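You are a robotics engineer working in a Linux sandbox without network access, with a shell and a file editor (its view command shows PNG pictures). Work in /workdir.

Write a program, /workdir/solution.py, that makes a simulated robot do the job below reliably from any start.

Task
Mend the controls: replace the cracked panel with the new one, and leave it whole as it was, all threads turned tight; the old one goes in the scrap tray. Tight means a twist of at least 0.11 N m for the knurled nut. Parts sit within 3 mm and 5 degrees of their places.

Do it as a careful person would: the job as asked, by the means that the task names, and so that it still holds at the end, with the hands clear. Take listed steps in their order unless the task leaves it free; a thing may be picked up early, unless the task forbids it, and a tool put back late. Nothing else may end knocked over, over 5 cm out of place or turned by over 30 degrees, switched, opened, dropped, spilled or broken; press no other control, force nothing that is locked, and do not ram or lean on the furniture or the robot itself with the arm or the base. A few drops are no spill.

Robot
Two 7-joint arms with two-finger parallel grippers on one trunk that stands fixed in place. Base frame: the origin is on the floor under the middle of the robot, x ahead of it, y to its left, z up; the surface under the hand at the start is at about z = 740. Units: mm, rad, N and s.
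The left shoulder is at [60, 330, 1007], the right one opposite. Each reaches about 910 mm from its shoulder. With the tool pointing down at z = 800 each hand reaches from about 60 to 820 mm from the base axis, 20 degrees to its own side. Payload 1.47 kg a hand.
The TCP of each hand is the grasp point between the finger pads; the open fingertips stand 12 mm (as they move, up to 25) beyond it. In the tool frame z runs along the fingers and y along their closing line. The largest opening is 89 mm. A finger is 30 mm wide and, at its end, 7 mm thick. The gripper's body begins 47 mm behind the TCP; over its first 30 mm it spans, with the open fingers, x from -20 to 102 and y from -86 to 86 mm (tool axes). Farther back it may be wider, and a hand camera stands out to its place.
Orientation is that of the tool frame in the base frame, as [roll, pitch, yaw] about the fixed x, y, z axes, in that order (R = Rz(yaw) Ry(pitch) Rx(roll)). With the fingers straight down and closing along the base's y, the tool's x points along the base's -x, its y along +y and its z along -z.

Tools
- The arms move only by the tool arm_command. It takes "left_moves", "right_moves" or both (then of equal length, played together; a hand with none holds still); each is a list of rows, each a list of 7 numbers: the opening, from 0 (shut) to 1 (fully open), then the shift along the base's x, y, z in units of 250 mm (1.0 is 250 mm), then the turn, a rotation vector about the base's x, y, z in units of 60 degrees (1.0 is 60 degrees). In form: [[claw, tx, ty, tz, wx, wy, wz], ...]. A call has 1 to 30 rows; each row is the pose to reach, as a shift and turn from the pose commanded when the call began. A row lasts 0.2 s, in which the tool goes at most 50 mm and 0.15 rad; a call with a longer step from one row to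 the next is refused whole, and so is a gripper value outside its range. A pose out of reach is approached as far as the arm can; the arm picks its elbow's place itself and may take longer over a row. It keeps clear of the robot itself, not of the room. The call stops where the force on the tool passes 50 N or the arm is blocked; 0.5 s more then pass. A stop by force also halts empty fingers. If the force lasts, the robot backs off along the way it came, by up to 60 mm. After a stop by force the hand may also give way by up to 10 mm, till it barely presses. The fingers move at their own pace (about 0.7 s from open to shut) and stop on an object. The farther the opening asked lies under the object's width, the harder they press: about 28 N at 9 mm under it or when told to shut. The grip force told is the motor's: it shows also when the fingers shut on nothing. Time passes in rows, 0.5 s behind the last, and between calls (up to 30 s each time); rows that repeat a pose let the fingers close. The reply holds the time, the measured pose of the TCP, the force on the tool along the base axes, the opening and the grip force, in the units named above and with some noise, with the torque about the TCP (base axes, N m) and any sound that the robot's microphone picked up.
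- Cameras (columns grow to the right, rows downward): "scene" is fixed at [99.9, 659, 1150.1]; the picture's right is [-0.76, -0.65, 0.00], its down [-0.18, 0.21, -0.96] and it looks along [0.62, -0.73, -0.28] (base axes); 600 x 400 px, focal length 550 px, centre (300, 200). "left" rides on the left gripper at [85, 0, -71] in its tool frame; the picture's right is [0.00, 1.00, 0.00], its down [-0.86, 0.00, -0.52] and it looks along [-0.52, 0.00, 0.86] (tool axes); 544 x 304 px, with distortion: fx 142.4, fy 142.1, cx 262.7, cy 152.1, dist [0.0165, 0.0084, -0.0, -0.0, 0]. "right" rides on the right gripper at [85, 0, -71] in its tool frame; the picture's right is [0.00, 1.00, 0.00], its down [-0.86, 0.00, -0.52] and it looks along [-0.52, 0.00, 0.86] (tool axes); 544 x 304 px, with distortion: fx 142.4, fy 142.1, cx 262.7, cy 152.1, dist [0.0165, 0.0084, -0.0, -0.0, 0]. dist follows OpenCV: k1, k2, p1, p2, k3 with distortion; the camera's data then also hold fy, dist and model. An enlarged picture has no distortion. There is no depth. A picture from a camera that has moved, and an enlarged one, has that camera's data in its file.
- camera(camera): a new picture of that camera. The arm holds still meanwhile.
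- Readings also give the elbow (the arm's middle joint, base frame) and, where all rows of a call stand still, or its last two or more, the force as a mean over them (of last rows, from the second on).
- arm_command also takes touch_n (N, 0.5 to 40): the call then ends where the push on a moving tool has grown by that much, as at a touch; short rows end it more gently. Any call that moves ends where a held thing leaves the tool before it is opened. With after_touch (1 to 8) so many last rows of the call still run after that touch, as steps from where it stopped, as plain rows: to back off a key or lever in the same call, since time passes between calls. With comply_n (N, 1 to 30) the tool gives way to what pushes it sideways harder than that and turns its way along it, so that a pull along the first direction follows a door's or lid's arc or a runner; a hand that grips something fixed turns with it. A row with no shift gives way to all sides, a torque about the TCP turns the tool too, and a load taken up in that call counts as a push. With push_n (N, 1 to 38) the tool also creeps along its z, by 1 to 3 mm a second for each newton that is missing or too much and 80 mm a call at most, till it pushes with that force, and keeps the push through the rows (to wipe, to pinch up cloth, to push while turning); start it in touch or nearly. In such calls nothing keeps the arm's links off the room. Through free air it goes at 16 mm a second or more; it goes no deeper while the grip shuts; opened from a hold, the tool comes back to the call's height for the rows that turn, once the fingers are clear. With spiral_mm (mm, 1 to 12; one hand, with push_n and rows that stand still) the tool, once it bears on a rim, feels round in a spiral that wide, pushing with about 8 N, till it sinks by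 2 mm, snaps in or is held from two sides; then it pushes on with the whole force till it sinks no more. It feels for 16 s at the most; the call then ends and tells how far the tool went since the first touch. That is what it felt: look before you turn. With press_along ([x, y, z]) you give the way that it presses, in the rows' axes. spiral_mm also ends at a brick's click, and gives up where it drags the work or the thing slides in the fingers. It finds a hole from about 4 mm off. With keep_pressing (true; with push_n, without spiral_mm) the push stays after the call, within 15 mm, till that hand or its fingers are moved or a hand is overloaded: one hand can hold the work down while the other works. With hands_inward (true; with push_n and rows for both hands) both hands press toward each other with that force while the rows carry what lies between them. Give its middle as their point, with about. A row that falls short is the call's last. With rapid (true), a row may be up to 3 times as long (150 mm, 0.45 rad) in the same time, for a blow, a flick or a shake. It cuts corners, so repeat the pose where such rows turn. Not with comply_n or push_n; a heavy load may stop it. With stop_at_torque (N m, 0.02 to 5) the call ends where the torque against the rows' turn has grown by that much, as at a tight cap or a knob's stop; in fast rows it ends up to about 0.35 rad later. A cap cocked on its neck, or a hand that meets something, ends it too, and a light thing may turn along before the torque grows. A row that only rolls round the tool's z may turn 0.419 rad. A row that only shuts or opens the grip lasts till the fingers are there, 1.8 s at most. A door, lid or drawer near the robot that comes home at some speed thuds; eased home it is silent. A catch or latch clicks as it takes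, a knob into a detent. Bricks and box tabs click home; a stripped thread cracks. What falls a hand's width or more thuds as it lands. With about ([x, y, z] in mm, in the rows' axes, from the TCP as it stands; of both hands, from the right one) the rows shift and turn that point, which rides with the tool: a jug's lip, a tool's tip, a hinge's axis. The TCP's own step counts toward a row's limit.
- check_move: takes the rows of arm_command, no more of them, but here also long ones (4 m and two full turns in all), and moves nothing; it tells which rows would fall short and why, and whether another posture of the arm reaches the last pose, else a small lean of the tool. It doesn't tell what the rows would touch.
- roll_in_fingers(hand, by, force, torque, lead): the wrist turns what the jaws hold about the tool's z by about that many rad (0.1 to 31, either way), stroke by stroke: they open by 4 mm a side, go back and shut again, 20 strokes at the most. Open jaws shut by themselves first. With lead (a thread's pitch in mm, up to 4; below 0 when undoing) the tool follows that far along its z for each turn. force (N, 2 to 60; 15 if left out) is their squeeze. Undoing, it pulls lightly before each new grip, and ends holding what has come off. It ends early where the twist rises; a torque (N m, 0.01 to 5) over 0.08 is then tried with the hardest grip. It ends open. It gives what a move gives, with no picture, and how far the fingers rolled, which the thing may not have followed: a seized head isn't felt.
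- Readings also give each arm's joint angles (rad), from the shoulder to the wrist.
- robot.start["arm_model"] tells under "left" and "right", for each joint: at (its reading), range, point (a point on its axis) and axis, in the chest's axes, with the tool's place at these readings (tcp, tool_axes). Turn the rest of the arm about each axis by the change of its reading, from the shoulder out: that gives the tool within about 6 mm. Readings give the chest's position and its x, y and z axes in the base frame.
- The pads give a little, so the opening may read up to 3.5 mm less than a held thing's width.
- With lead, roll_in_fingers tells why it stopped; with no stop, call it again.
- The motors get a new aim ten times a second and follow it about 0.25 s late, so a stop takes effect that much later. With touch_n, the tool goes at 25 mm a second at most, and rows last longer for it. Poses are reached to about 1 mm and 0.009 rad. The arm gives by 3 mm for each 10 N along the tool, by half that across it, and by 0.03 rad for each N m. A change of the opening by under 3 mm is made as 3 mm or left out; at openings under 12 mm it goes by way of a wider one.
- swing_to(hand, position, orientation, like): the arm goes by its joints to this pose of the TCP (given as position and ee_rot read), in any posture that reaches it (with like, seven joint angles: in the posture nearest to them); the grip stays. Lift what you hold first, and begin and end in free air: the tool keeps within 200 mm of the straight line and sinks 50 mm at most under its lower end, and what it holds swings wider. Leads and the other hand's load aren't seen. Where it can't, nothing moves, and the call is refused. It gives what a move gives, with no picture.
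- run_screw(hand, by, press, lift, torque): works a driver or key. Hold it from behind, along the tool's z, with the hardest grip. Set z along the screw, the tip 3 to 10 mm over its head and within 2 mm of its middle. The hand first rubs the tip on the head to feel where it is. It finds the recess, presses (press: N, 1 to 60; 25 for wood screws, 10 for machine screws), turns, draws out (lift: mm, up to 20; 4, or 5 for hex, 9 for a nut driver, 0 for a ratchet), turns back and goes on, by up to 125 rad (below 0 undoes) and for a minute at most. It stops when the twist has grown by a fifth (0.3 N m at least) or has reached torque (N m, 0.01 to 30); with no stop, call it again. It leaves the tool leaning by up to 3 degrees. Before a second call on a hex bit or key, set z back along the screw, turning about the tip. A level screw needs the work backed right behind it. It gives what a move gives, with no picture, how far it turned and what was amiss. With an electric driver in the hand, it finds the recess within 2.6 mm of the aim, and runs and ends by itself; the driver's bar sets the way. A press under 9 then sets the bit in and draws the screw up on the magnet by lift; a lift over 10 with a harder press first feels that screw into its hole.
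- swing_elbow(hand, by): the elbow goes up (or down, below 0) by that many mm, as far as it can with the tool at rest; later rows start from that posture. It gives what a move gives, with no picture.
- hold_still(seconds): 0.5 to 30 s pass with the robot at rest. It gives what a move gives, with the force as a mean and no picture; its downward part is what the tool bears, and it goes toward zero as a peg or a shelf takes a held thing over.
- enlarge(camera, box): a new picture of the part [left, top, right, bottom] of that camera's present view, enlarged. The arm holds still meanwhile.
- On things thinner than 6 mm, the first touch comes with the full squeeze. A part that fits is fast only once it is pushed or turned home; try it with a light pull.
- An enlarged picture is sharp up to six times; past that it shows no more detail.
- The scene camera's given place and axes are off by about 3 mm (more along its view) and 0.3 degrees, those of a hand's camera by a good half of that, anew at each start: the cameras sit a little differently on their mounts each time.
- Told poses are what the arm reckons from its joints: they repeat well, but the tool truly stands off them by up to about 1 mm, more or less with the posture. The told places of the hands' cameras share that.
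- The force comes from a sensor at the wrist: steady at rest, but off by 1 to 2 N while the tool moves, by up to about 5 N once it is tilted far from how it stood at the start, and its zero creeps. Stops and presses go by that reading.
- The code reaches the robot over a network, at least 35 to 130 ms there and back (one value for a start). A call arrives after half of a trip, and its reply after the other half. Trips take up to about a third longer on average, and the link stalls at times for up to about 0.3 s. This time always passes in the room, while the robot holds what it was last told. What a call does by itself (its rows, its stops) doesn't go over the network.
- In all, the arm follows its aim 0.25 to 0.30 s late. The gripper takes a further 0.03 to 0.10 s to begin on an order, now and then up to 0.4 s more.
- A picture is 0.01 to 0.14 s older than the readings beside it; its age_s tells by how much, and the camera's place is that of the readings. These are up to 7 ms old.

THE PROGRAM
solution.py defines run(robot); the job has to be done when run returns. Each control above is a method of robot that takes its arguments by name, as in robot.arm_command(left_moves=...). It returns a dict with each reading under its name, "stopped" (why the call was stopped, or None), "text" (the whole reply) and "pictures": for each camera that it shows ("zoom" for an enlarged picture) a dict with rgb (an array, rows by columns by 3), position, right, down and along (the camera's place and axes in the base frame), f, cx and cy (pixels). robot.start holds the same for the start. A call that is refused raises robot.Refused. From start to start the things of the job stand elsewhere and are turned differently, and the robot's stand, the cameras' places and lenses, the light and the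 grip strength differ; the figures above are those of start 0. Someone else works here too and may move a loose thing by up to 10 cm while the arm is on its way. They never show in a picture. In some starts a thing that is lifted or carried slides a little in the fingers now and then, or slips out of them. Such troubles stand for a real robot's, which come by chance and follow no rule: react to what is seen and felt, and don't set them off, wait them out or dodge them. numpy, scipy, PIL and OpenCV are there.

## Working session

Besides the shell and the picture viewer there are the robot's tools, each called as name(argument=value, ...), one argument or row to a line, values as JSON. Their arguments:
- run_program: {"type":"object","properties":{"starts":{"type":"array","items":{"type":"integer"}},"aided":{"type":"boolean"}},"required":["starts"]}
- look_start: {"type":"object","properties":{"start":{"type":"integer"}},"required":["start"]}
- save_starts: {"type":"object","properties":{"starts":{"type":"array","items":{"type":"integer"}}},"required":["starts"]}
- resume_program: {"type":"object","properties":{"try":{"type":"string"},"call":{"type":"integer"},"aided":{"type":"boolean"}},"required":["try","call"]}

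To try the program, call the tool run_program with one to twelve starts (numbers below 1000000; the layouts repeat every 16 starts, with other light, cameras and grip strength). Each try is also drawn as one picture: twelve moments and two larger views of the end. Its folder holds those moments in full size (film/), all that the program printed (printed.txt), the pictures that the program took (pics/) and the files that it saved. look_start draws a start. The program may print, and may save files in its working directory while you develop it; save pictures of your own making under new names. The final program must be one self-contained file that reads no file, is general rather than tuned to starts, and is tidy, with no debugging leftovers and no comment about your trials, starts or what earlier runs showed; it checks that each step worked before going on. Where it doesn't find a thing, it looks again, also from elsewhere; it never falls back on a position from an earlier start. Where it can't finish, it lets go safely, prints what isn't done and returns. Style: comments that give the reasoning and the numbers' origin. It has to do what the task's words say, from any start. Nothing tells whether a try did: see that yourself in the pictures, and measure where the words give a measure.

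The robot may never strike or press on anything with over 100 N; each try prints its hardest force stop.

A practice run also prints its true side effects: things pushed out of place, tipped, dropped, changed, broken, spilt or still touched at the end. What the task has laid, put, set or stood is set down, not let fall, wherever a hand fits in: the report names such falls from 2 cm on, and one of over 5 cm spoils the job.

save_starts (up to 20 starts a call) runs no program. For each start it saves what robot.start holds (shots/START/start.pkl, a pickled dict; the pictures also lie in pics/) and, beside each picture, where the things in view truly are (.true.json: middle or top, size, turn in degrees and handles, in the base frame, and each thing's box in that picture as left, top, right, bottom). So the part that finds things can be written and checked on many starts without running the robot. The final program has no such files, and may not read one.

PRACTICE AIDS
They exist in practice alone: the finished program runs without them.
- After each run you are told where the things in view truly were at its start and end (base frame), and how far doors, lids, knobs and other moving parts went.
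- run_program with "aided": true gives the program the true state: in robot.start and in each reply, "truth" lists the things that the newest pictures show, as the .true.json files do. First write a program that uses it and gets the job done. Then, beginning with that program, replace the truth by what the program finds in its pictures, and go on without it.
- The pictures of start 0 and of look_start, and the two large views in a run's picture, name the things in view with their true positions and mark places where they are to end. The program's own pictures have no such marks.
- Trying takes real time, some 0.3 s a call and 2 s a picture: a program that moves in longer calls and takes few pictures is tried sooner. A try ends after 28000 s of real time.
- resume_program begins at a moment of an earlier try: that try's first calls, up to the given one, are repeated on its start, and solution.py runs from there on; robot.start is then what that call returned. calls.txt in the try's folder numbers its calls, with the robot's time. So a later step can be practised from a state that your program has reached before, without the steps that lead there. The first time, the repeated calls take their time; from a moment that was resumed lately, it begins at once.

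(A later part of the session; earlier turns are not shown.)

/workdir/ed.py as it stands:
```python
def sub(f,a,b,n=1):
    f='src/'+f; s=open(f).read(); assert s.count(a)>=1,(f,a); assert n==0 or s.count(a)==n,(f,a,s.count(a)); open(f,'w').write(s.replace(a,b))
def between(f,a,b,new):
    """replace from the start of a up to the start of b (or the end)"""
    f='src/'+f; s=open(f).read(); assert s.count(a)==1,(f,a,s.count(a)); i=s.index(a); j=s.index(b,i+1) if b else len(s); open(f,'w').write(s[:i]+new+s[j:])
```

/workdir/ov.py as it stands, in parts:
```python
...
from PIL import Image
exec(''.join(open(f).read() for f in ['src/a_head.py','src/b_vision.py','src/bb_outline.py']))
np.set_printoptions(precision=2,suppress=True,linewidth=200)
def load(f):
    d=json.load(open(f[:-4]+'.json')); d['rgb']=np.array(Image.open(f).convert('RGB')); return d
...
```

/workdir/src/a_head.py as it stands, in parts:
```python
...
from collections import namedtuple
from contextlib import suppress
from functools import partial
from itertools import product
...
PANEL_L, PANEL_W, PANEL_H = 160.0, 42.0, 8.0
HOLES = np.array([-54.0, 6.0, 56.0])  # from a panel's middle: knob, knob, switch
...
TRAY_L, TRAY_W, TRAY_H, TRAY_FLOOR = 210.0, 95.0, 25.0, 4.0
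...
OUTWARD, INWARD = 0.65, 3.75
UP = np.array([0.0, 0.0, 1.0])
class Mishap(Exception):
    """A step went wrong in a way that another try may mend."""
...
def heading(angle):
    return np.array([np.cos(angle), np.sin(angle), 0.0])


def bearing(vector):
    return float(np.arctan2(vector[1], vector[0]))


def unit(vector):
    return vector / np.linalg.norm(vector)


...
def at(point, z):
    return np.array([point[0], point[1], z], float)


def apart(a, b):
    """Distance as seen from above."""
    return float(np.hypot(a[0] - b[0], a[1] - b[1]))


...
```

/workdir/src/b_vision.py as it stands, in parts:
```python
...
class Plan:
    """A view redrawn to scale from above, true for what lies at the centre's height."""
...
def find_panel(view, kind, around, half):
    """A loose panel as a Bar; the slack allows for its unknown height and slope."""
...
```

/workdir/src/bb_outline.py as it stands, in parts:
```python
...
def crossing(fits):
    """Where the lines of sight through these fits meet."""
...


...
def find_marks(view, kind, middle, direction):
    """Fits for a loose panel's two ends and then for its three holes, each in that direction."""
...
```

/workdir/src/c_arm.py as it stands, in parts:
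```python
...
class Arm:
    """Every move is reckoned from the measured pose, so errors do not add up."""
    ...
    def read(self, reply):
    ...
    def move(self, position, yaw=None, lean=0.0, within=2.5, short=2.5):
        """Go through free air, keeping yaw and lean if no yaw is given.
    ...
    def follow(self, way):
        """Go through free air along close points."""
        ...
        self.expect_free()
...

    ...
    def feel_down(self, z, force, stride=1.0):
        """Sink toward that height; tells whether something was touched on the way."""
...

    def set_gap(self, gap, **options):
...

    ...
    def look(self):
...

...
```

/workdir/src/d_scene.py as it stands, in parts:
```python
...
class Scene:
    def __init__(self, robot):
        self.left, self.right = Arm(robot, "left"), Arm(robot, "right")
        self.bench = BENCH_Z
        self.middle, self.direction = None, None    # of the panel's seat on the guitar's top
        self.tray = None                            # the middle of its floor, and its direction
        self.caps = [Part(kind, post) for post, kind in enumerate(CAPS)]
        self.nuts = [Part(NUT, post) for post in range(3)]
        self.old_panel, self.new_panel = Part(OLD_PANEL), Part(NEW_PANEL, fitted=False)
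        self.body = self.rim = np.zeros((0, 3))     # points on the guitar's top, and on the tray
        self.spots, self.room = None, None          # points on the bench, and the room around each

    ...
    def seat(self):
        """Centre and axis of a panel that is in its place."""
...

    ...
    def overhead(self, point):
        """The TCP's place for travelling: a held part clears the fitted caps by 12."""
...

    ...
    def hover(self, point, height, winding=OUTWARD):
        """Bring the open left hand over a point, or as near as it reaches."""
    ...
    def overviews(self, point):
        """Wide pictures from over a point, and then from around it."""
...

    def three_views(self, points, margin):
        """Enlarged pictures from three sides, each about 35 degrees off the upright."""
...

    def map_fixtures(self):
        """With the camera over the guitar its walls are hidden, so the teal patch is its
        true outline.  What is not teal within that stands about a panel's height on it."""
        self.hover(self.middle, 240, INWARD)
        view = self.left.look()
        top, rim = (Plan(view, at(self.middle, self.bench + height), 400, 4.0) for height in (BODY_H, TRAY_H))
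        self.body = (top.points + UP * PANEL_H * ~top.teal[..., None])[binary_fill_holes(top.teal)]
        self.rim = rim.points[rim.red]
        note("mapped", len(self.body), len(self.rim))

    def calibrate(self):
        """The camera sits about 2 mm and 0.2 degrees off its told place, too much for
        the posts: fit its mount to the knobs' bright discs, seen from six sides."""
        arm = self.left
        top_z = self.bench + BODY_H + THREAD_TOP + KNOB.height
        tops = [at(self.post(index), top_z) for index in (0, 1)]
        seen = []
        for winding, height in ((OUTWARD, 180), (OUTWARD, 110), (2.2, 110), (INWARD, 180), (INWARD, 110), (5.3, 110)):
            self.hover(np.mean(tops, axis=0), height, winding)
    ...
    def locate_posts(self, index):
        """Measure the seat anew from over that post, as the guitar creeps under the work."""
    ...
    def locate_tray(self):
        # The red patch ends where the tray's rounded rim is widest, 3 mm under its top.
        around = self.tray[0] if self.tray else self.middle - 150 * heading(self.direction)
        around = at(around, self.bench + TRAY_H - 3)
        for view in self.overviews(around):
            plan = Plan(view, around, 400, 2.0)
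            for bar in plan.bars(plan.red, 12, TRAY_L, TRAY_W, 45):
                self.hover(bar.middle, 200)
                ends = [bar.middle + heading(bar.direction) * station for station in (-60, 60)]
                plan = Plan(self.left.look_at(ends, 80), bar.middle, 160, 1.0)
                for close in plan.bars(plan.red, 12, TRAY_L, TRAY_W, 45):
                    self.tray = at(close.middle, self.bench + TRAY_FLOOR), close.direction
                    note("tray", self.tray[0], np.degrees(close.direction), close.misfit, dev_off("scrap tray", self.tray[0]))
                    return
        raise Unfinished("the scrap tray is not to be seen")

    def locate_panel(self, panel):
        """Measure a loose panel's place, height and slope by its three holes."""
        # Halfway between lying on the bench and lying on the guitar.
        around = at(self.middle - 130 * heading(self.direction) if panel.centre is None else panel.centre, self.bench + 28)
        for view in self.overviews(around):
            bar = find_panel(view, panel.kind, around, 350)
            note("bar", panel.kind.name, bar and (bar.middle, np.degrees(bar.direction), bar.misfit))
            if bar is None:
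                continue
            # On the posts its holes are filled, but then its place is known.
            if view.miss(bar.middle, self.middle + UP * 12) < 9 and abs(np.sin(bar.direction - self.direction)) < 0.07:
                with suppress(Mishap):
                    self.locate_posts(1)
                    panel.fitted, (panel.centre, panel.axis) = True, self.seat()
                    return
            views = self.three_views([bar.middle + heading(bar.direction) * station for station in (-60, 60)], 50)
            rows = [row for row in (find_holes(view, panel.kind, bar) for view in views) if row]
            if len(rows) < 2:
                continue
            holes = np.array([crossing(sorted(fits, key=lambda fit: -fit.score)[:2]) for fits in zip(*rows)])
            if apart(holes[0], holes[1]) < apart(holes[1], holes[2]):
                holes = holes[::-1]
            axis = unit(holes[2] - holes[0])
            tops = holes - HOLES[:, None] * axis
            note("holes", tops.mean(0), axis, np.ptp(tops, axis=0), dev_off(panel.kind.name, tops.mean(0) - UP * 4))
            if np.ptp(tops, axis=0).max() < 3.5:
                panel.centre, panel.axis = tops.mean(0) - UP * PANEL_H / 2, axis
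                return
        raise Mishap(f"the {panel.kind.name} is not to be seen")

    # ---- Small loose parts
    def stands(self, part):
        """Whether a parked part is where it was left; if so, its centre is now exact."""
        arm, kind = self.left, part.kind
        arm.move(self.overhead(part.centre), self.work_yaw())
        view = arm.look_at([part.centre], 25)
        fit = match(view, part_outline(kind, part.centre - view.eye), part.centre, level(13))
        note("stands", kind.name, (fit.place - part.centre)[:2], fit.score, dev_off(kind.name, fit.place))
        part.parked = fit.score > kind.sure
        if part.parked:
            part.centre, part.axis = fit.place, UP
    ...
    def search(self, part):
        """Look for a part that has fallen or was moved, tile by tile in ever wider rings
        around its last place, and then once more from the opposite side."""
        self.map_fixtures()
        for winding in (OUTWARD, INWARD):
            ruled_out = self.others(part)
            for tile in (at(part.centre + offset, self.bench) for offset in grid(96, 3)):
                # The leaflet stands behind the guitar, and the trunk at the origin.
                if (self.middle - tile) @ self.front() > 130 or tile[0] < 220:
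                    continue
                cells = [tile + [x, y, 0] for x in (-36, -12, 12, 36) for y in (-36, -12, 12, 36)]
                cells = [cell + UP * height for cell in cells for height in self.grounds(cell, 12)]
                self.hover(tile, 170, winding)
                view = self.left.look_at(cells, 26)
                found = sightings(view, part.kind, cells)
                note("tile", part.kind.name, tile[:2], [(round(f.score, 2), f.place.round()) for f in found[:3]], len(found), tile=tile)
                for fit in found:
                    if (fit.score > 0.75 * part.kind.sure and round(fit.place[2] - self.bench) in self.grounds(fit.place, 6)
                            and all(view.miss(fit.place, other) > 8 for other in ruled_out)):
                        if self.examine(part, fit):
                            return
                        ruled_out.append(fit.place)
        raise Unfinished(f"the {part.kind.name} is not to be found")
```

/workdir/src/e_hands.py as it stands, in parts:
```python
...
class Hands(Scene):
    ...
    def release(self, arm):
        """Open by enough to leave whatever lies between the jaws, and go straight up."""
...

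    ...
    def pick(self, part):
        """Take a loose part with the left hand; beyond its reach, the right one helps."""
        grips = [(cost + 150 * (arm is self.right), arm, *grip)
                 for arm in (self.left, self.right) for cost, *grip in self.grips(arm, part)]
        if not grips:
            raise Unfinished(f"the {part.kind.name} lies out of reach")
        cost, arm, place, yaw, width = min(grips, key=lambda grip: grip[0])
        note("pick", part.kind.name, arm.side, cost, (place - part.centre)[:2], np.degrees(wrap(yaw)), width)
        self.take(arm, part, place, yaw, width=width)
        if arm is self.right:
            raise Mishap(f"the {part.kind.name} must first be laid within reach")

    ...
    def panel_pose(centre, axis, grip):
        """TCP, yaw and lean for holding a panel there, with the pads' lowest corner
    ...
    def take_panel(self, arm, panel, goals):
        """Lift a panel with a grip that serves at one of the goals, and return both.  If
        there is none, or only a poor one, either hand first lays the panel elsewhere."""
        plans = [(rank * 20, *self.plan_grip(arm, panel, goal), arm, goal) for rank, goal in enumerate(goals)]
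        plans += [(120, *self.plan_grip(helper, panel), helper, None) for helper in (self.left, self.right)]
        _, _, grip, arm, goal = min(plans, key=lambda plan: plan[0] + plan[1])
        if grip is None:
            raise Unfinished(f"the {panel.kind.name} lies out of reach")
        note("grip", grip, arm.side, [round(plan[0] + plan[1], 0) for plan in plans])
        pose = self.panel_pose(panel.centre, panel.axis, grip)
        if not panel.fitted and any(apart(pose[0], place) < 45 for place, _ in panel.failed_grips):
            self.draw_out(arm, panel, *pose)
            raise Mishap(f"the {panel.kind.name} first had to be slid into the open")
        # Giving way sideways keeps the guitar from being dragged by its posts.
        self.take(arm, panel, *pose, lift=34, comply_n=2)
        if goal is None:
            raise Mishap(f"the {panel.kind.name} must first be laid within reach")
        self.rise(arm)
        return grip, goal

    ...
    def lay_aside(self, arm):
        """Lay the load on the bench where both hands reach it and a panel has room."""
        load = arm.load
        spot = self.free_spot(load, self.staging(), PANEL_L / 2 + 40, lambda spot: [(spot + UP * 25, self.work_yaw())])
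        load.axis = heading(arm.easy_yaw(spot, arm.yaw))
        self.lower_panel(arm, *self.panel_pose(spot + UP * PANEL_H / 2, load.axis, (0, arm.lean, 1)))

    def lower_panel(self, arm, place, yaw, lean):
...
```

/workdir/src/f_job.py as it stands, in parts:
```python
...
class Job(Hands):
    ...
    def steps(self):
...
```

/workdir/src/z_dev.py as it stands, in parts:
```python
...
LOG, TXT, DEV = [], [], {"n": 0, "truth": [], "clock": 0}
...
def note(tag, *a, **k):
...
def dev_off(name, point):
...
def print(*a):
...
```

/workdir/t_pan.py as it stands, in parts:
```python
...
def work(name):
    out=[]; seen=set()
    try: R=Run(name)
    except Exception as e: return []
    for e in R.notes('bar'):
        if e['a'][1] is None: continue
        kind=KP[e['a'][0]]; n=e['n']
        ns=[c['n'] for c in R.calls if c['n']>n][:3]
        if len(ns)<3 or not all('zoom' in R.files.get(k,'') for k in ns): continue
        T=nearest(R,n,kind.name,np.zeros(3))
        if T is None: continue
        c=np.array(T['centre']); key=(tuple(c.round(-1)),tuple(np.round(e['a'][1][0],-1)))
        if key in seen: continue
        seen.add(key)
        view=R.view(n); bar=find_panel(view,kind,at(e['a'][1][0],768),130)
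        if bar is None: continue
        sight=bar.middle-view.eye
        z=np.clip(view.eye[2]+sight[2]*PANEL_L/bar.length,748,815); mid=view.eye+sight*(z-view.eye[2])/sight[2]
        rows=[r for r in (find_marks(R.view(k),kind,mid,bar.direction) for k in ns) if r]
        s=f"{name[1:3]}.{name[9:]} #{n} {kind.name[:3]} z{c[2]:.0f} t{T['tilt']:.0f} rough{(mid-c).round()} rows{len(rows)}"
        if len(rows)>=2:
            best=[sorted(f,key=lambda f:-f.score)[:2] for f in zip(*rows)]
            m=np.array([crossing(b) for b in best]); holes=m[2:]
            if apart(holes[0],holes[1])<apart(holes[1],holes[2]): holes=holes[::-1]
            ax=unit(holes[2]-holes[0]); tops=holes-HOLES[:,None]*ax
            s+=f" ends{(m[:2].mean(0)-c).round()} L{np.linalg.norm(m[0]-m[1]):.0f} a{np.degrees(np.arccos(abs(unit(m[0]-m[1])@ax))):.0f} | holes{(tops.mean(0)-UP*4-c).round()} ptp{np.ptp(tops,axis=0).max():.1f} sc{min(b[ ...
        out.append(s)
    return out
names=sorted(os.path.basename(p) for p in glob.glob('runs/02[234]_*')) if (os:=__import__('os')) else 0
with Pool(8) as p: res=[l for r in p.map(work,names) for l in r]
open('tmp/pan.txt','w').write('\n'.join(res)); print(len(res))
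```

```bash
cd /workdir && python - <<'E'
s=open('t_pan.py').read()
s=s.replace("with Pool(8) as p: res=[l for r in p.map(work,names) for l in r]\nopen('tmp/pan.txt','w').write('\\n'.join(res)); print(len(res))","f=open('tmp/pan.txt','w')\nfor name in names:\n    for l in work(name): f.write(l+'\\n')\n    f.flush(); DRAW.clear()")
s=s.replace("        out.append(s)","        out.append(s); DRAW.clear()")
open('t_pan.py','w').write(s)
E
cat > t_pan2.py <<'E'
import re,numpy as np
L=open('/workdir/tmp/pan.txt').read().split('\n')
good=[];n=0
for l in L:
    m=re.search(r'holes\[(.*?)\] ptp(\S+) sc(\S+)',l)
    if m:
        e=np.array(m[1].split(),float)
        if np.abs(e).max()<=3 and float(m[2])<3.5:
            good.append((float(m[2]),float(m[3]),*np.array(re.search(r'ends\[(.*?)\]',l)[1].split(),float),*np.array(re.search(r'rough\[(.*?)\]',l)[1].split(),float),float(re.search(r' L(\d+)',l)[1]))); continue
    print(re.sub(r'\.(?=[ \]])','',re.sub(' +',' ',l)))
g=np.array(good); print(len(g)); np.set_printoptions(precision=2,suppress=True); print(np.percentile(g,[0,2,10,50,90,98,100],axis=0))
E
time timeout 500 python t_pan.py; python t_pan2.py | tail -90
```

```text
23.2 #386 new z797 t42 rough[1 0 1] rows3 ends[10 -1 -6] L175 a1 | holes[ 0 -1 -4] ptp2.5 sc0.14
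23.2 #415 new z801 t90 rough[1 0 4] rows3 ends[-8 5 20] L146 a6 | holes[-8 2 13] ptp9.0 sc0.11
23.2 #423 new z801 t90 rough[3 1 7] rows3 ends[-0 -0 8] L162 a21 | holes[ 15 3 -16] ptp4.5 sc0.13
23.2 #431 new z801 t90 rough[2 2 2] rows3 ends[-3 -1 10] L159 a4 | holes[-5 -3 0] ptp1.5 sc0.12
23.2 #439 new z801 t90 rough[10 5 4] rows3 ends[-0 -2 13] L153 a19 | holes[ 14 8 -19] ptp13.4 sc0.12
23.2 #568 new z801 t90 rough[-107 -269 4] rows1
23.5 #227 cra z797 t38 rough[-2 5 5] rows3 ends[0 3 2] L165 a5 | holes[ 6 7 -4] ptp9.6 sc0.12
24.12 #274 new z812 t1 rough[ 4 -3 -3] rows2 ends[ 5 -4 -7] L153 a2 | holes[ 2 -3 -5] ptp4.2 sc0.01
24.12 #282 new z812 t1 rough[ 3 1 -2] rows2 ends[ 6 1 -13] L168 a18 | holes[ 12 -3 -22] ptp29.3 sc0.00
24.12 #290 new z812 t1 rough[ 6 -1 -3] rows2 ends[ 15 -8 -19] L177 a16 | holes[ 14 -5 -19] ptp30.1 sc0.03
24.15 #205 cra z797 t43 rough[-2 1 3] rows3 ends[-2 -0 5] L162 a6 | holes[-5 -0 1] ptp8.8 sc0.09
24.15 #213 cra z797 t43 rough[ 5 -2 -7] rows3 ends[-1 -1 -1] L163 a2 | holes[ 2 1 -8] ptp25.6 sc0.14
24.15 #221 cra z797 t43 rough[-0 3 1] rows3 ends[2 1 2] L158 a6 | holes[ 2 1 -5] ptp8.7 sc0.10
24.7 #236 cra z797 t44 rough[-3 -1 6] rows3 ends[-4 -1 6] L163 a5 | holes[-12 1 4] ptp16.1 sc0.11
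24.7 #244 cra z797 t44 rough[-1 0 -0] rows3 ends[-3 -2 4] L163 a5 | holes[-2 -2 -2] ptp3.5 sc0.11
24.7 #252 cra z797 t44 rough[-3 0 4] rows3 ends[-2 0 3] L160 a2 | holes[-4 4 -8] ptp13.2 sc0.11
24.7 #294 cra z765 t90 rough[-2 1 10] rows3 ends[10 -1 -1] L151 a28 | holes[ 90 -0 -50] ptp229.2 sc0.07
24.8 #289 new z812 t180 rough[ 3 -2 -2] rows1
24.8 #297 new z812 t180 rough[265 221 -13] rows1
24.8 #345 new z812 t180 rough[315 110 -37] rows1
24.8 #377 new z812 t180 rough[326 111 -45] rows0
24.8 #393 new z812 t180 rough[245 202 -0] rows2 ends[266 203 39] L154 a17 | holes[346 176 -19] ptp91.4 sc0.00

169
[[  0.     0.    -6.    -6.   -23.   -13.    -3.   -35.   152.  ]
 [  0.1    0.18  -4.    -2.    -5.64  -4.28  -3.   -10.48 153.36]
 [  0.1    0.64  -2.    -1.     1.    -1.    -2.    -2.   156.  ]
 [  0.3    0.76   0.     0.     3.     0.     0.     4.   159.  ]
 [  0.7    0.78   3.     2.     4.2    3.     2.2    9.   162.  ]
 [  2.06   0.8    5.64   5.28   6.64   6.64   4.64  14.64 172.  ]
 [  3.1    0.82  11.    22.     9.    15.     7.    34.   199.  ]]
real	0m33.314s
user	0m31.557s
sys	0m2.063s
```

```bash
cd /workdir && python - <<'E'
from ed import *
between('d_scene.py','    def locate_panel','    # ---- Small loose parts','''    def locate_panel(self, panel):
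        """Measure a loose panel's place, height and slope."""
        # Halfway between lying on the bench and lying on the guitar.
        last = self.middle - 130 * heading(self.direction) if panel.centre is None else panel.centre
        last = at(last, self.bench + 28)
        for view, reach in zip(self.overviews(last), (220, 220, 350, 350)):
            bar = find_panel(view, panel.kind, last, reach)
            note("bar", panel.kind.name, bar and (bar.middle, np.degrees(bar.direction), bar.misfit))
            if bar is None:
                continue
            # How long it looks tells roughly how high it lies: on the shafts at the highest.
            sight = bar.middle - view.eye
            z = np.clip(view.eye[2] + sight[2] * PANEL_L / bar.length, self.bench + 8, self.bench + 75)
            middle = view.eye + sight * (z - view.eye[2]) / sight[2]
            views = self.three_views([middle + heading(bar.direction) * station for station in (-60, 60)], 50)
            rows = [row for row in (find_marks(view, panel.kind, middle, bar.direction) for view in views) if row]
            if len(rows) > 1 and self.read_marks(panel, rows, last):
                return
        raise Mishap(f"the {panel.kind.name} is not to be seen")

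    def read_marks(self, panel, rows, last):
        """Whether the ends and holes in these views make a panel; if so, its pose is now known."""
        pairs = [sorted(fits, key=lambda fit: -fit.score)[:2] for fits in zip(*rows)]
        ends, holes = np.split(np.array([crossing(pair) for pair in pairs]), [2])
        centre, span = ends.mean(0), ends[1] - ends[0]
        if apart(holes[0], holes[1]) < apart(holes[1], holes[2]):
            holes = holes[::-1]
        axis = unit(holes[2] - holes[0])
        tops = holes - HOLES[:, None] * axis
        note("holes", tops.mean(0), axis, np.ptp(tops, axis=0).max(), min(pair[1].score for pair in pairs[2:]), dev_off(panel.kind.name, tops.mean(0) - UP * 4), "ends", np.linalg.norm(span), dev_off(panel.kind.name, centre))
        if np.linalg.norm(centre - self.seat()[0]) < 9 and abs(np.sin(bearing(span) - self.direction)) < 0.07:
            # On the posts its holes are filled, but then its place is known.
            self.locate_posts(1)
            panel.fitted, (panel.centre, panel.axis) = True, self.seat()
        elif np.ptp(tops, axis=0).max() < 3.5 and min(pair[1].score for pair in pairs[2:]) > 0.3:
            # Holes score over 0.6 in a panel that lies flat, and under 0.2 in one that leans.
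            panel.centre, panel.axis = tops.mean(0) - UP * PANEL_H / 2, axis
        elif abs(np.linalg.norm(span) - PANEL_L) < 16 and apart(centre, last) < 150:
            # Of a leaning panel mostly the upper part is seen.
            panel.centre, panel.axis = at(centre, max(centre[2] - 8, self.bench + PANEL_H / 2)), unit(span)
        else:
            return False
        return True

''')
between('d_scene.py','    def map_fixtures','    def calibrate','''    def map_guitar(self):
        """With the camera over the guitar its walls are hidden, so the teal patch is its
        true outline.  What is not teal within that stands about a panel's height on it."""
        self.hover(self.middle, 240, INWARD)
        top = Plan(self.left.look(), self.middle, 400, 4.0)
        self.body = (top.points + UP * PANEL_H * ~top.teal[..., None])[binary_fill_holes(top.teal)]

''')
sub('d_scene.py','self.map_fixtures()','self.map_guitar()')
sub('d_scene.py','''close.direction
                    note("tray"''','''close.direction
                    sides = [heading(close.direction + turn) * (size / 2 - 2)
                             for turn, size in zip(np.arange(4) * np.pi / 2, (TRAY_L, TRAY_W) * 2)]
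                    self.rim = np.concatenate([close.middle + UP * 3 + np.linspace(side - other, side + other, 40)
                                               for side, other in zip(sides, sides[1:] + sides[:1])])
                    note("tray"''')
sub('d_scene.py',"# points on the guitar's top, and on the tray","# points on the guitar's top, and on the tray's rim")
sub('f_job.py','''        self.map_fixtures()
''','''        self.map_guitar()
        self.locate_tray()
''')
sub('a_head.py','from contextlib import suppress\n','')
sub('e_hands.py','''        if goal is None:
            raise Mishap(f"the {panel.kind.name} must first be laid within reach")
''','''        if goal is None or arm.gap < PANEL_W - 5:
            raise Mishap(f"the {panel.kind.name} must first be laid flat and within reach")
''')
sub('e_hands.py','''        self.lower_panel(arm, *self.panel_pose(spot + UP * PANEL_H / 2, load.axis, (0, arm.lean, 1)))
''','''        place, yaw, lean = self.panel_pose(spot + UP * PANEL_H / 2, load.axis, (0, arm.lean, 1))
        if arm.gap > load.kind.width - 20:
            self.lower_panel(arm, place, yaw, lean)
            return
        # The jaws turn a leaning panel upright.  It then hangs up to 30 mm deeper and
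        # comes down on its edge, and one finger tips it over.
        arm.move(self.overhead(arm.position) + UP * 30)
        arm.move(self.overhead(place) + UP * 30, yaw, lean)
        arm.feel_down(place[2], 4.0, 4.0)
        arm.set_gap(70)
        arm.follow(np.linspace(arm.position, arm.position + 50 * heading(yaw + np.pi / 2), 12))
        self.release(arm)
''')
sub('e_hands.py','cost, arm, place, yaw, width = min(grips','_, arm, place, yaw, width = min(grips')
sub('e_hands.py','arm.side, cost, (place','arm.side, _, (place')
E
cat > x_pdrop.py <<'E'

_command = Arm.command
LEFT = {"cracked panel": 1, "new panel": 1}
def _dropping(arm, steps, **options):
    if "rng" not in DEV: DEV["rng"] = np.random.default_rng(int(abs(arm.robot.start["pictures"]["scene"]["position"][0]) * 1000) + SEED)
    rng = DEV["rng"]; name = arm.load.kind.name if arm.load else None
    if LEFT.get(name, 0) > 0 and np.linalg.norm(steps[-1][0][:2]) > 50 and not options:
        LEFT[name] -= 1
        n = len(steps) - 3
        k = int(rng.integers(1, n + 1))
        if rng.random() < 0.6: k = int(rng.integers(1, 6)) if name == "cracked panel" else n - int(rng.integers(0, 5))
        _command(arm, steps[:max(k, 1)])
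        turn = arm.axes[:, 1] * rng.uniform(-0.07, 0.07) + arm.axes[:, 0] * rng.uniform(-0.07, 0.07)
        _command(arm, [(np.zeros(3), turn), (np.zeros(3), 2 * turn)])
        part = arm.load
        arm.set_gap(60); arm.robot.hold_still(seconds=2)
        note("DROPPED", name, part.centre)
        raise Mishap("injected drop")
    _command(arm, steps, **options)
Arm.command = _dropping
SEED = 2
E
python build.py final && python chk.py; python build.py dev stop=9 extra=x_pdrop.py
```

```text
1450 lines
undefined []
unused top ['run']
unknown attrs []
long lines [940]
1579 lines
```

run_program(
  starts=[100,101,102,103,104,105,106,107,108,109,110,7],
  aided=true,
)

```text
start 100: the program ran to its end; ended at 1084 s after 316 calls; force stops 0; side effects: cp old is still touched; picture: runs/025_start100/film.png
truly, at the start (base frame, mm): new panel middle [604.0, -27.0, 754.0], turned -13.0 degrees; knurled nut middle [621.0, 200.0, 791.0], turned -90.0 degrees; switch tip middle [621.0, 200.0, 806.0], turned -90.0 degrees; knurled nut middle [628.0, 151.0, 791.0], turned -90.0 degrees; black knob middle [628.0, 151.0, 805.0], turned -90.0 degrees; knurled nut middle [637.0, 92.0, 791.0], turned -90.0 degrees; black knob middle [637.0, 92.0, 805.0], turned -90.0 degrees; cracked panel middle [629.0, 145.0, 784.0], turned -82.0 degrees; scrap tray top [693.0, -135.0, 744.0], turned -90.0 degrees; panel rest middle [604.0, -27.0, 745.0], turned -13.0 degrees; scrap tray middle [693.0, -135.0, 752.0], turned -90.0 degrees; guitar body middle [722.0, 231.0, 774.0], turned -90.0 degrees
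truly, at the end (base frame, mm): new panel middle [604.0, -27.0, 754.0], turned -13.0 degrees; knurled nut middle [433.0, 169.0, 743.0], turned -104.0 degrees; switch tip middle [488.0, 204.0, 750.0], turned -91.0 degrees; knurled nut middle [443.0, 98.0, 743.0], turned -104.0 degrees; black knob middle [492.0, 138.0, 749.0], turned -90.0 degrees; knurled nut middle [458.0, 28.0, 743.0], turned -104.0 degrees; black knob middle [502.0, 73.0, 749.0], turned -90.0 degrees; cracked panel middle [430.0, 352.0, 859.0], turned -97.0 degrees; gold pole piece middle [619.0, 552.0, 759.0], turned -90.0 degrees; guitar body middle [720.0, 230.0, 774.0], turned -91.0 degrees; gold pole piece middle [655.0, 552.0, 759.0], turned -90.0 degrees; silver pole piece middle [619.0, 588.0, 759.0], turned -90.0 degrees; gold pole piece middle [691.0, 552.0, 759.0], turned -90.0 degrees; silver pole piece middle [655.0, 588.0, 759.0], turned -90.0 degrees; pole holder middle [673.0, 570.0, 747.0], turned 0.0 degrees; silver pole piece middle [691.0, 588.0, 759.0], turned -90.0 degrees
DEV FAIL 7 314 Unfinished('one step has failed again and again')

start 101: the program ran to its end; ended at 1456 s after 449 calls; force stops 0; side effects: none; picture: runs/025_start101/film.png
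truly, at the start (base frame, mm): new panel middle [720.0, -21.0, 754.0], turned -11.0 degrees; knurled nut middle [621.0, 200.0, 791.0], turned -90.0 degrees; switch tip middle [621.0, 200.0, 806.0], turned -90.0 degrees; black knob middle [628.0, 151.0, 805.0], turned -90.0 degrees; knurled nut middle [637.0, 92.0, 791.0], turned -90.0 degrees; black knob middle [637.0, 92.0, 805.0], turned -90.0 degrees; cracked panel middle [629.0, 145.0, 784.0], turned -82.0 degrees; scrap tray top [693.0, -135.0, 744.0], turned -90.0 degrees; scrap tray middle [693.0, -135.0, 752.0], turned -90.0 degrees
truly, at the end (base frame, mm): new panel middle [629.0, 142.0, 784.0], turned -81.0 degrees; knurled nut middle [422.0, 177.0, 743.0], turned -104.0 degrees; switch tip middle [482.0, 197.0, 750.0], turned -90.0 degrees; knurled nut middle [441.0, 102.0, 743.0], turned -104.0 degrees; black knob middle [497.0, 137.0, 749.0], turned -90.0 degrees; knurled nut middle [547.0, 27.0, 743.0], turned -104.0 degrees; black knob middle [502.0, 72.0, 749.0], turned -90.0 degrees; cracked panel middle [694.0, -135.0, 748.0], turned -180.0 degrees; scrap tray top [693.0, -135.0, 744.0], turned -90.0 degrees; guitar body middle [722.0, 229.0, 774.0], turned -90.0 degrees; panel rest middle [720.0, -21.0, 745.0], turned -11.0 degrees; scrap tray middle [693.0, -135.0, 752.0], turned -90.0 degrees; control panel leaflet middle [978.0, 156.0, 873.0], turned -90.0 degrees; gold pole piece middle [619.0, 552.0, 759.0], turned -90.0 degrees; gold pole piece middle [655.0, 552.0, 759.0], turned -90.0 degrees; gold pole piece middle [691.0, 552.0, 759.0], turned -90.0 degrees
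DEV done 9 449 11 mishaps

start 102: the program ran to its end; ended at 1520 s after 498 calls; force stops 0; side effects: none; picture: runs/025_start102/film.png
truly, at the start (base frame, mm): new panel middle [487.0, 31.0, 754.0], turned 12.0 degrees; knurled nut middle [521.0, 250.0, 791.0], turned -90.0 degrees; switch tip middle [521.0, 250.0, 806.0], turned -90.0 degrees; knurled nut middle [528.0, 201.0, 791.0], turned -90.0 degrees; black knob middle [528.0, 201.0, 805.0], turned -90.0 degrees; knurled nut middle [537.0, 142.0, 791.0], turned -90.0 degrees; black knob middle [537.0, 142.0, 805.0], turned -90.0 degrees; cracked panel middle [529.0, 195.0, 784.0], turned -82.0 degrees; scrap tray top [593.0, -85.0, 744.0], turned -90.0 degrees; guitar body middle [622.0, 281.0, 774.0], turned -90.0 degrees; gold pole piece middle [519.0, 602.0, 759.0], turned -90.0 degrees; gold pole piece middle [555.0, 602.0, 759.0], turned -90.0 degrees; gold pole piece middle [591.0, 602.0, 759.0], turned -90.0 degrees; silver pole piece middle [519.0, 638.0, 759.0], turned -90.0 degrees; silver pole piece middle [555.0, 638.0, 759.0], turned -90.0 degrees; pole holder middle [573.0, 620.0, 747.0], turned 0.0 degrees
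truly, at the end (base frame, mm): new panel middle [528.0, 192.0, 784.0], turned -82.0 degrees; knurled nut middle [428.0, 285.0, 743.0], turned -103.0 degrees; switch tip middle [379.0, 246.0, 750.0], turned -90.0 degrees; knurled nut middle [329.0, 199.0, 743.0], turned -104.0 degrees; black knob middle [391.0, 184.0, 749.0], turned -88.0 degrees; knurled nut middle [344.0, 140.0, 743.0], turned -104.0 degrees; black knob middle [405.0, 121.0, 749.0], turned -90.0 degrees; cracked panel middle [613.0, -84.0, 748.0], turned -179.0 degrees; scrap tray top [593.0, -85.0, 744.0], turned -90.0 degrees; guitar body middle [621.0, 279.0, 774.0], turned -90.0 degrees; panel rest middle [487.0, 30.0, 745.0], turned 12.0 degrees; scrap tray middle [593.0, -85.0, 752.0], turned -90.0 degrees; control panel leaflet middle [890.0, 205.0, 873.0], turned -87.0 degrees
DEV done 9 498 10 mishaps

start 103: the program ran to its end; ended at 1338 s after 398 calls; force stops 0; side effects: none; picture: runs/025_start103/film.png
truly, at the start (base frame, mm): new panel middle [644.0, -91.0, 754.0], turned 2.0 degrees; knurled nut middle [571.0, 151.0, 791.0], turned -90.0 degrees; switch tip middle [571.0, 151.0, 806.0], turned -90.0 degrees; knurled nut middle [578.0, 101.0, 791.0], turned -90.0 degrees; black knob middle [578.0, 101.0, 805.0], turned -90.0 degrees; knurled nut middle [586.0, 42.0, 791.0], turned -90.0 degrees; black knob middle [586.0, 42.0, 805.0], turned -90.0 degrees; cracked panel middle [579.0, 95.0, 784.0], turned -82.0 degrees; scrap tray top [643.0, -185.0, 744.0], turned -90.0 degrees; gold pole piece middle [569.0, 502.0, 759.0], turned -90.0 degrees; gold pole piece middle [605.0, 502.0, 759.0], turned -90.0 degrees; guitar body middle [672.0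, 182.0, 774.0], turned -90.0 degrees; gold pole piece middle [641.0, 502.0, 759.0], turned -90.0 degrees; silver pole piece middle [569.0, 538.0, 759.0], turned -90.0 degrees; gold pole piece middle [677.0, 502.0, 759.0], turned -90.0 degrees; silver pole piece middle [605.0, 538.0, 759.0], turned -90.0 degrees
truly, at the end (base frame, mm): new panel middle [579.0, 102.0, 784.0], turned -83.0 degrees; knurled nut middle [472.0, 194.0, 743.0], turned -105.0 degrees; switch tip middle [426.0, 148.0, 750.0], turned -90.0 degrees; knurled nut middle [386.0, 69.0, 743.0], turned -105.0 degrees; black knob middle [447.0, 88.0, 749.0], turned -90.0 degrees; knurled nut middle [482.0, -32.0, 743.0], turned -104.0 degrees; black knob middle [451.0, 24.0, 749.0], turned -90.0 degrees; cracked panel middle [645.0, -183.0, 748.0], turned -179.0 degrees; scrap tray top [643.0, -185.0, 744.0], turned -90.0 degrees; guitar body middle [673.0, 187.0, 774.0], turned -91.0 degrees; panel rest middle [644.0, -91.0, 745.0], turned 2.0 degrees; scrap tray middle [643.0, -185.0, 752.0], turned -90.0 degrees; control panel leaflet middle [930.0, 121.0, 873.0], turned -91.0 degrees; gold pole piece middle [569.0, 502.0, 759.0], turned -90.0 degrees; gold pole piece middle [605.0, 502.0, 759.0], turned -90.0 degrees; gold pole piece middle [641.0, 502.0, 759.0], turned -90.0 degrees
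DEV done 9 398 8 mishaps

start 104: the program ran to its end; ended at 1290 s after 372 calls; force stops 0; side effects: none; picture: runs/025_start104/film.png
truly, at the start (base frame, mm): new panel middle [655.0, -119.0, 754.0], turned 6.0 degrees; knurled nut middle [571.0, 101.0, 791.0], turned -90.0 degrees; switch tip middle [571.0, 101.0, 806.0], turned -90.0 degrees; knurled nut middle [578.0, 51.0, 791.0], turned -90.0 degrees; black knob middle [578.0, 51.0, 805.0], turned -90.0 degrees; knurled nut middle [587.0, -8.0, 791.0], turned -90.0 degrees; black knob middle [587.0, -8.0, 805.0], turned -90.0 degrees; cracked panel middle [579.0, 45.0, 784.0], turned -82.0 degrees; scrap tray top [643.0, -235.0, 744.0], turned -90.0 degrees; guitar body middle [672.0, 132.0, 774.0], turned -90.0 degrees; scrap tray middle [643.0, -235.0, 752.0], turned -90.0 degrees; panel rest middle [655.0, -119.0, 745.0], turned 6.0 degrees; gold pole piece middle [569.0, 452.0, 759.0], turned -90.0 degrees; gold pole piece middle [605.0, 452.0, 759.0], turned -90.0 degrees
truly, at the end (base frame, mm): new panel middle [579.0, 45.0, 784.0], turned -82.0 degrees; knurled nut middle [377.0, 125.0, 743.0], turned -105.0 degrees; switch tip middle [436.0, 100.0, 750.0], turned -90.0 degrees; knurled nut middle [386.0, 60.0, 743.0], turned -104.0 degrees; black knob middle [447.0, 36.0, 749.0], turned -90.0 degrees; knurled nut middle [392.0, -10.0, 743.0], turned -105.0 degrees; black knob middle [452.0, -29.0, 749.0], turned -90.0 degrees; cracked panel middle [644.0, -235.0, 748.0], turned 180.0 degrees; scrap tray top [643.0, -235.0, 744.0], turned -90.0 degrees; guitar body middle [672.0, 132.0, 774.0], turned -90.0 degrees; panel rest middle [655.0, -119.0,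 745.0], turned 6.0 degrees; scrap tray middle [643.0, -235.0, 752.0], turned -90.0 degrees; control panel leaflet middle [934.0, 28.0, 873.0], turned -92.0 degrees; gold pole piece middle [569.0, 452.0, 759.0], turned -90.0 degrees; gold pole piece middle [605.0, 452.0, 759.0], turned -90.0 degrees; gold pole piece middle [641.0, 452.0, 759.0], turned -90.0 degrees
DEV done 9 372 7 mishaps

start 105: the program ran to its end; ended at 1528 s after 493 calls; force stops 0; side effects: none; picture: runs/025_start105/film.png
truly, at the start (base frame, mm): new panel middle [696.0, -80.0, 754.0], turned 13.0 degrees; knurled nut middle [571.0, 151.0, 791.0], turned -90.0 degrees; switch tip middle [571.0, 151.0, 806.0], turned -90.0 degrees; knurled nut middle [578.0, 101.0, 791.0], turned -90.0 degrees; black knob middle [578.0, 101.0, 805.0], turned -90.0 degrees; black knob middle [586.0, 42.0, 805.0], turned -90.0 degrees; cracked panel middle [579.0, 95.0, 784.0], turned -82.0 degrees; scrap tray top [643.0, -185.0, 744.0], turned -90.0 degrees; scrap tray middle [643.0, -185.0, 752.0], turned -90.0 degrees; guitar body middle [672.0, 182.0, 774.0], turned -90.0 degrees; gold pole piece middle [569.0, 502.0, 759.0], turned -90.0 degrees; gold pole piece middle [605.0, 502.0, 759.0], turned -90.0 degrees
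truly, at the end (base frame, mm): new panel middle [576.0, 99.0, 784.0], turned -82.0 degrees; knurled nut middle [375.0, 177.0, 743.0], turned -105.0 degrees; switch tip middle [434.0, 153.0, 750.0], turned -91.0 degrees; knurled nut middle [385.0, 113.0, 743.0], turned -105.0 degrees; black knob middle [444.0, 88.0, 749.0], turned -91.0 degrees; knurled nut middle [394.0, 48.0, 743.0], turned -104.0 degrees; black knob middle [454.0, 23.0, 749.0], turned -90.0 degrees; cracked panel middle [644.0, -210.0, 748.0], turned -174.0 degrees; scrap tray top [644.0, -211.0, 744.0], turned -84.0 degrees; guitar body middle [671.0, 184.0, 774.0], turned -91.0 degrees; panel rest middle [668.0, -123.0, 745.0], turned 21.0 degrees; scrap tray middle [644.0, -211.0, 752.0], turned -84.0 degrees; control panel leaflet middle [940.0, 118.0, 873.0], turned -91.0 degrees; gold pole piece middle [569.0, 502.0, 759.0], turned -90.0 degrees; gold pole piece middle [605.0, 502.0, 759.0], turned -90.0 degrees; gold pole piece middle [641.0, 502.0, 759.0], turned -90.0 degrees
DEV done 9 493 10 mishaps

start 106: the program ran to its end; ended at 1665 s after 638 calls; force stops 0; side effects: none; picture: runs/025_start106/film.png
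truly, at the start (base frame, mm): new panel middle [605.0, -66.0, 754.0], turned 0.0 degrees; knurled nut middle [521.0, 150.0, 791.0], turned -90.0 degrees; switch tip middle [521.0, 150.0, 806.0], turned -90.0 degrees; knurled nut middle [528.0, 101.0, 791.0], turned -90.0 degrees; black knob middle [528.0, 101.0, 805.0], turned -90.0 degrees; knurled nut middle [537.0, 42.0, 791.0], turned -90.0 degrees; black knob middle [537.0, 42.0, 805.0], turned -90.0 degrees; cracked panel middle [529.0, 95.0, 784.0], turned -82.0 degrees; scrap tray top [593.0, -185.0, 744.0], turned -90.0 degrees; panel rest middle [605.0, -66.0, 745.0], turned 0.0 degrees; scrap tray middle [593.0, -185.0, 752.0], turned -90.0 degrees; guitar body middle [622.0, 181.0, 774.0], turned -90.0 degrees; gold pole piece middle [519.0, 502.0, 759.0], turned -90.0 degrees; gold pole piece middle [555.0, 502.0, 759.0], turned -90.0 degrees; gold pole piece middle [591.0, 502.0, 759.0], turned -90.0 degrees
truly, at the end (base frame, mm): new panel middle [366.0, -155.0, 744.0], turned -82.0 degrees; knurled nut middle [325.0, 176.0, 743.0], turned -106.0 degrees; switch tip middle [385.0, 152.0, 750.0], turned -91.0 degrees; knurled nut middle [335.0, 106.0, 743.0], turned -103.0 degrees; black knob middle [396.0, 87.0, 749.0], turned -90.0 degrees; knurled nut middle [345.0, 42.0, 743.0], turned -104.0 degrees; black knob middle [406.0, 21.0, 749.0], turned -90.0 degrees; cracked panel middle [604.0, -185.0, 748.0], turned -180.0 degrees; scrap tray top [593.0, -185.0, 744.0], turned -90.0 degrees; guitar body middle [607.0, 187.0, 774.0], turned -95.0 degrees; panel rest middle [605.0, -66.0, 745.0], turned 0.0 degrees; scrap tray middle [593.0, -185.0, 752.0], turned -90.0 degrees; control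 panel leaflet middle [890.0, 134.0, 873.0], turned -89.0 degrees; gold pole piece middle [555.0, 502.0, 759.0], turned -90.0 degrees; gold pole piece middle [519.0, 502.0, 759.0], turned -90.0 degrees; gold pole piece middle [591.0, 502.0, 759.0], turned -90.0 degrees
DEV FAIL 8 636 Unfinished('one step has failed again and again')

start 107: the program ran to its end; ended at 1148 s after 302 calls; force stops 0; side effects: none; picture: runs/025_start107/film.png
truly, at the start (base frame, mm): new panel middle [677.0, -82.0, 754.0], turned 0.0 degrees; knurled nut middle [571.0, 151.0, 791.0], turned -90.0 degrees; switch tip middle [571.0, 151.0, 806.0], turned -90.0 degrees; knurled nut middle [578.0, 101.0, 791.0], turned -90.0 degrees; black knob middle [578.0, 101.0, 805.0], turned -90.0 degrees; knurled nut middle [586.0, 42.0, 791.0], turned -90.0 degrees; black knob middle [586.0, 42.0, 805.0], turned -90.0 degrees; cracked panel middle [579.0, 95.0, 784.0], turned -82.0 degrees; scrap tray top [643.0, -185.0, 744.0], turned -90.0 degrees; guitar body middle [672.0, 182.0, 774.0], turned -90.0 degrees; scrap tray middle [643.0, -185.0, 752.0], turned -90.0 degrees; gold pole piece middle [569.0, 502.0, 759.0], turned -90.0 degrees
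truly, at the end (base frame, mm): new panel middle [578.0, 99.0, 784.0], turned -82.0 degrees; knurled nut middle [384.0, 184.0, 743.0], turned -105.0 degrees; switch tip middle [439.0, 153.0, 750.0], turned -91.0 degrees; knurled nut middle [384.0, 113.0, 743.0], turned -104.0 degrees; black knob middle [443.0, 88.0, 749.0], turned -90.0 degrees; knurled nut middle [393.0, 43.0, 743.0], turned -105.0 degrees; black knob middle [454.0, 23.0, 749.0], turned -90.0 degrees; cracked panel middle [643.0, -184.0, 748.0], turned 180.0 degrees; scrap tray top [643.0, -185.0, 744.0], turned -90.0 degrees; guitar body middle [672.0, 184.0, 774.0], turned -91.0 degrees; panel rest middle [677.0, -82.0, 745.0], turned 0.0 degrees; scrap tray middle [643.0, -185.0, 752.0], turned -90.0 degrees; control panel leaflet middle [940.0, 109.0, 873.0], turned -87.0 degrees; gold pole piece middle [569.0, 502.0, 759.0], turned -90.0 degrees; gold pole piece middle [605.0, 502.0, 759.0], turned -90.0 degrees; gold pole piece middle [641.0, 502.0, 759.0], turned -90.0 degrees
DEV done 9 302 2 mishaps

start 108: the program ran to its end; ended at 1381 s after 407 calls; force stops 0; side effects: none; picture: runs/025_start108/film.png
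truly, at the start (base frame, mm): new panel middle [628.0, -125.0, 754.0], turned -13.0 degrees; knurled nut middle [571.0, 101.0, 791.0], turned -90.0 degrees; switch tip middle [571.0, 101.0, 806.0], turned -90.0 degrees; knurled nut middle [578.0, 51.0, 791.0], turned -90.0 degrees; black knob middle [578.0, 51.0, 805.0], turned -90.0 degrees; knurled nut middle [587.0, -8.0, 791.0], turned -90.0 degrees; black knob middle [587.0, -8.0, 805.0], turned -90.0 degrees; cracked panel middle [579.0, 45.0, 784.0], turned -82.0 degrees; scrap tray top [643.0, -235.0, 744.0], turned -90.0 degrees; panel rest middle [628.0, -125.0, 745.0], turned -13.0 degrees; scrap tray middle [643.0, -235.0, 752.0], turned -90.0 degrees; guitar body middle [672.0, 132.0, 774.0], turned -90.0 degrees
truly, at the end (base frame, mm): new panel middle [579.0, 46.0, 784.0], turned -82.0 degrees; knurled nut middle [474.0, 138.0, 743.0], turned -104.0 degrees; switch tip middle [425.0, 98.0, 750.0], turned -90.0 degrees; knurled nut middle [390.0, 8.0, 743.0], turned -104.0 degrees; black knob middle [445.0, 38.0, 749.0], turned -90.0 degrees; knurled nut middle [400.0, -57.0, 743.0], turned -104.0 degrees; black knob middle [455.0, -27.0, 749.0], turned -90.0 degrees; cracked panel middle [643.0, -234.0, 748.0], turned -180.0 degrees; scrap tray top [643.0, -235.0, 744.0], turned -90.0 degrees; guitar body middle [672.0, 132.0, 774.0], turned -90.0 degrees; panel rest middle [628.0, -125.0, 745.0], turned -13.0 degrees; scrap tray middle [643.0, -235.0, 752.0], turned -90.0 degrees; control panel leaflet middle [940.0, 149.0, 873.0], turned -87.0 degrees; gold pole piece middle [569.0, 452.0, 759.0], turned -90.0 degrees; gold pole piece middle [605.0, 452.0, 759.0], turned -90.0 degrees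; gold pole piece middle [641.0, 452.0, 759.0], turned -90.0 degrees
DEV done 9 407 8 mishaps

start 109: the program ran to its end; ended at 1161 s after 293 calls; force stops 0; side effects: none; picture: runs/025_start109/film.png
truly, at the start (base frame, mm): new panel middle [692.0, -24.0, 754.0], turned -11.0 degrees; knurled nut middle [621.0, 201.0, 791.0], turned -90.0 degrees; switch tip middle [621.0, 201.0, 806.0], turned -90.0 degrees; knurled nut middle [628.0, 151.0, 791.0], turned -90.0 degrees; black knob middle [628.0, 151.0, 805.0], turned -90.0 degrees; knurled nut middle [636.0, 92.0, 791.0], turned -90.0 degrees; black knob middle [636.0, 92.0, 805.0], turned -90.0 degrees; cracked panel middle [629.0, 145.0, 784.0], turned -82.0 degrees; scrap tray top [693.0, -135.0, 744.0], turned -90.0 degrees; scrap tray middle [693.0, -135.0, 752.0], turned -90.0 degrees; panel rest middle [692.0, -24.0, 745.0], turned -11.0 degrees; gold pole piece middle [619.0, 552.0, 759.0], turned -90.0 degrees; guitar body middle [722.0, 232.0, 774.0], turned -90.0 degrees; gold pole piece middle [655.0, 552.0, 759.0], turned -90.0 degrees; silver pole piece middle [619.0, 588.0, 759.0], turned -90.0 degrees; gold pole piece middle [691.0, 552.0, 759.0], turned -90.0 degrees
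truly, at the end (base frame, mm): new panel middle [628.0, 146.0, 784.0], turned -82.0 degrees; knurled nut middle [431.0, 175.0, 743.0], turned -104.0 degrees; switch tip middle [487.0, 206.0, 750.0], turned -90.0 degrees; knurled nut middle [436.0, 110.0, 743.0], turned -104.0 degrees; black knob middle [492.0, 141.0, 749.0], turned -90.0 degrees; knurled nut middle [448.0, 45.0, 743.0], turned -104.0 degrees; black knob middle [502.0, 76.0, 749.0], turned -91.0 degrees; cracked panel middle [692.0, -134.0, 748.0], turned 180.0 degrees; scrap tray top [693.0, -135.0, 744.0], turned -90.0 degrees; guitar body middle [721.0, 233.0, 774.0], turned -90.0 degrees; panel rest middle [692.0, -24.0, 745.0], turned -11.0 degrees; scrap tray middle [693.0, -135.0, 752.0], turned -90.0 degrees; control panel leaflet middle [979.0, 158.0, 873.0], turned -89.0 degrees; gold pole piece middle [619.0, 552.0, 759.0], turned -90.0 degrees; gold pole piece middle [655.0, 552.0, 759.0], turned -90.0 degrees; gold pole piece middle [691.0, 552.0, 759.0], turned -90.0 degrees
DEV done 9 293 2 mishaps

start 110: the program ran to its end; ended at 1422 s after 433 calls; force stops 0; side effects: none; picture: runs/025_start110/film.png
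truly, at the start (base frame, mm): new panel middle [551.0, -67.0, 754.0], turned -7.0 degrees; knurled nut middle [521.0, 150.0, 791.0], turned -90.0 degrees; switch tip middle [521.0, 150.0, 806.0], turned -90.0 degrees; black knob middle [528.0, 101.0, 805.0], turned -90.0 degrees; knurled nut middle [537.0, 42.0, 791.0], turned -90.0 degrees; black knob middle [537.0, 42.0, 805.0], turned -90.0 degrees; cracked panel middle [529.0, 95.0, 784.0], turned -82.0 degrees; scrap tray top [593.0, -185.0, 744.0], turned -90.0 degrees; panel rest middle [551.0, -67.0, 745.0], turned -7.0 degrees; scrap tray middle [593.0, -185.0, 752.0], turned -90.0 degrees; guitar body middle [622.0, 181.0, 774.0], turned -90.0 degrees; gold pole piece middle [519.0, 502.0, 759.0], turned -90.0 degrees
truly, at the end (base frame, mm): new panel middle [529.0, 96.0, 784.0], turned -82.0 degrees; knurled nut middle [328.0, 171.0, 743.0], turned -104.0 degrees; switch tip middle [388.0, 150.0, 750.0], turned -90.0 degrees; knurled nut middle [334.0, 106.0, 743.0], turned -104.0 degrees; black knob middle [395.0, 86.0, 749.0], turned -92.0 degrees; knurled nut middle [344.0, 41.0, 743.0], turned -104.0 degrees; black knob middle [403.0, 20.0, 749.0], turned -90.0 degrees; cracked panel middle [609.0, -186.0, 748.0], turned 180.0 degrees; scrap tray top [593.0, -185.0, 744.0], turned -90.0 degrees; guitar body middle [622.0, 181.0, 774.0], turned -90.0 degrees; panel rest middle [551.0, -67.0, 745.0], turned -7.0 degrees; scrap tray middle [593.0, -185.0, 752.0], turned -90.0 degrees; control panel leaflet middle [892.0, 127.0, 873.0], turned -91.0 degrees; gold pole piece middle [519.0, 502.0, 759.0], turned -90.0 degrees; gold pole piece middle [555.0, 502.0, 759.0], turned -90.0 degrees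; gold pole piece middle [591.0, 502.0, 759.0], turned -90.0 degrees
DEV done 9 433 9 mishaps

start 7: the program ran to its end; ended at 1203 s after 320 calls; force stops 0; side effects: none; picture: runs/025_start7/film.png
truly, at the start (base frame, mm): new panel middle [644.0, -91.0, 754.0], turned 2.0 degrees; knurled nut middle [571.0, 151.0, 791.0], turned -90.0 degrees; switch tip middle [571.0, 151.0, 806.0], turned -90.0 degrees; black knob middle [578.0, 101.0, 805.0], turned -90.0 degrees; knurled nut middle [586.0, 42.0, 791.0], turned -90.0 degrees; black knob middle [586.0, 42.0, 805.0], turned -90.0 degrees; cracked panel middle [579.0, 95.0, 784.0], turned -82.0 degrees; scrap tray top [643.0, -185.0, 744.0], turned -90.0 degrees; scrap tray middle [643.0, -185.0, 752.0], turned -90.0 degrees; panel rest middle [644.0, -91.0, 745.0], turned 2.0 degrees; guitar body middle [672.0, 182.0, 774.0], turned -90.0 degrees; gold pole piece middle [569.0, 502.0, 759.0], turned -90.0 degrees
truly, at the end (base frame, mm): new panel middle [579.0, 94.0, 784.0], turned -82.0 degrees; knurled nut middle [379.0, 170.0, 743.0], turned -105.0 degrees; switch tip middle [439.0, 150.0, 750.0], turned -91.0 degrees; knurled nut middle [383.0, 105.0, 743.0], turned -103.0 degrees; black knob middle [443.0, 85.0, 749.0], turned -90.0 degrees; knurled nut middle [393.0, 39.0, 743.0], turned -104.0 degrees; black knob middle [454.0, 20.0, 749.0], turned -90.0 degrees; cracked panel middle [644.0, -186.0, 748.0], turned -180.0 degrees; scrap tray top [643.0, -185.0, 744.0], turned -90.0 degrees; guitar body middle [672.0, 181.0, 774.0], turned -90.0 degrees; panel rest middle [644.0, -90.0, 745.0], turned 2.0 degrees; scrap tray middle [643.0, -185.0, 752.0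], turned -90.0 degrees; control panel leaflet middle [930.0, 121.0, 873.0], turned -91.0 degrees; gold pole piece middle [569.0, 502.0, 759.0], turned -90.0 degrees; gold pole piece middle [605.0, 502.0, 759.0], turned -90.0 degrees; gold pole piece middle [641.0, 502.0, 759.0], turned -90.0 degrees
DEV done 9 320 3 mishaps
```

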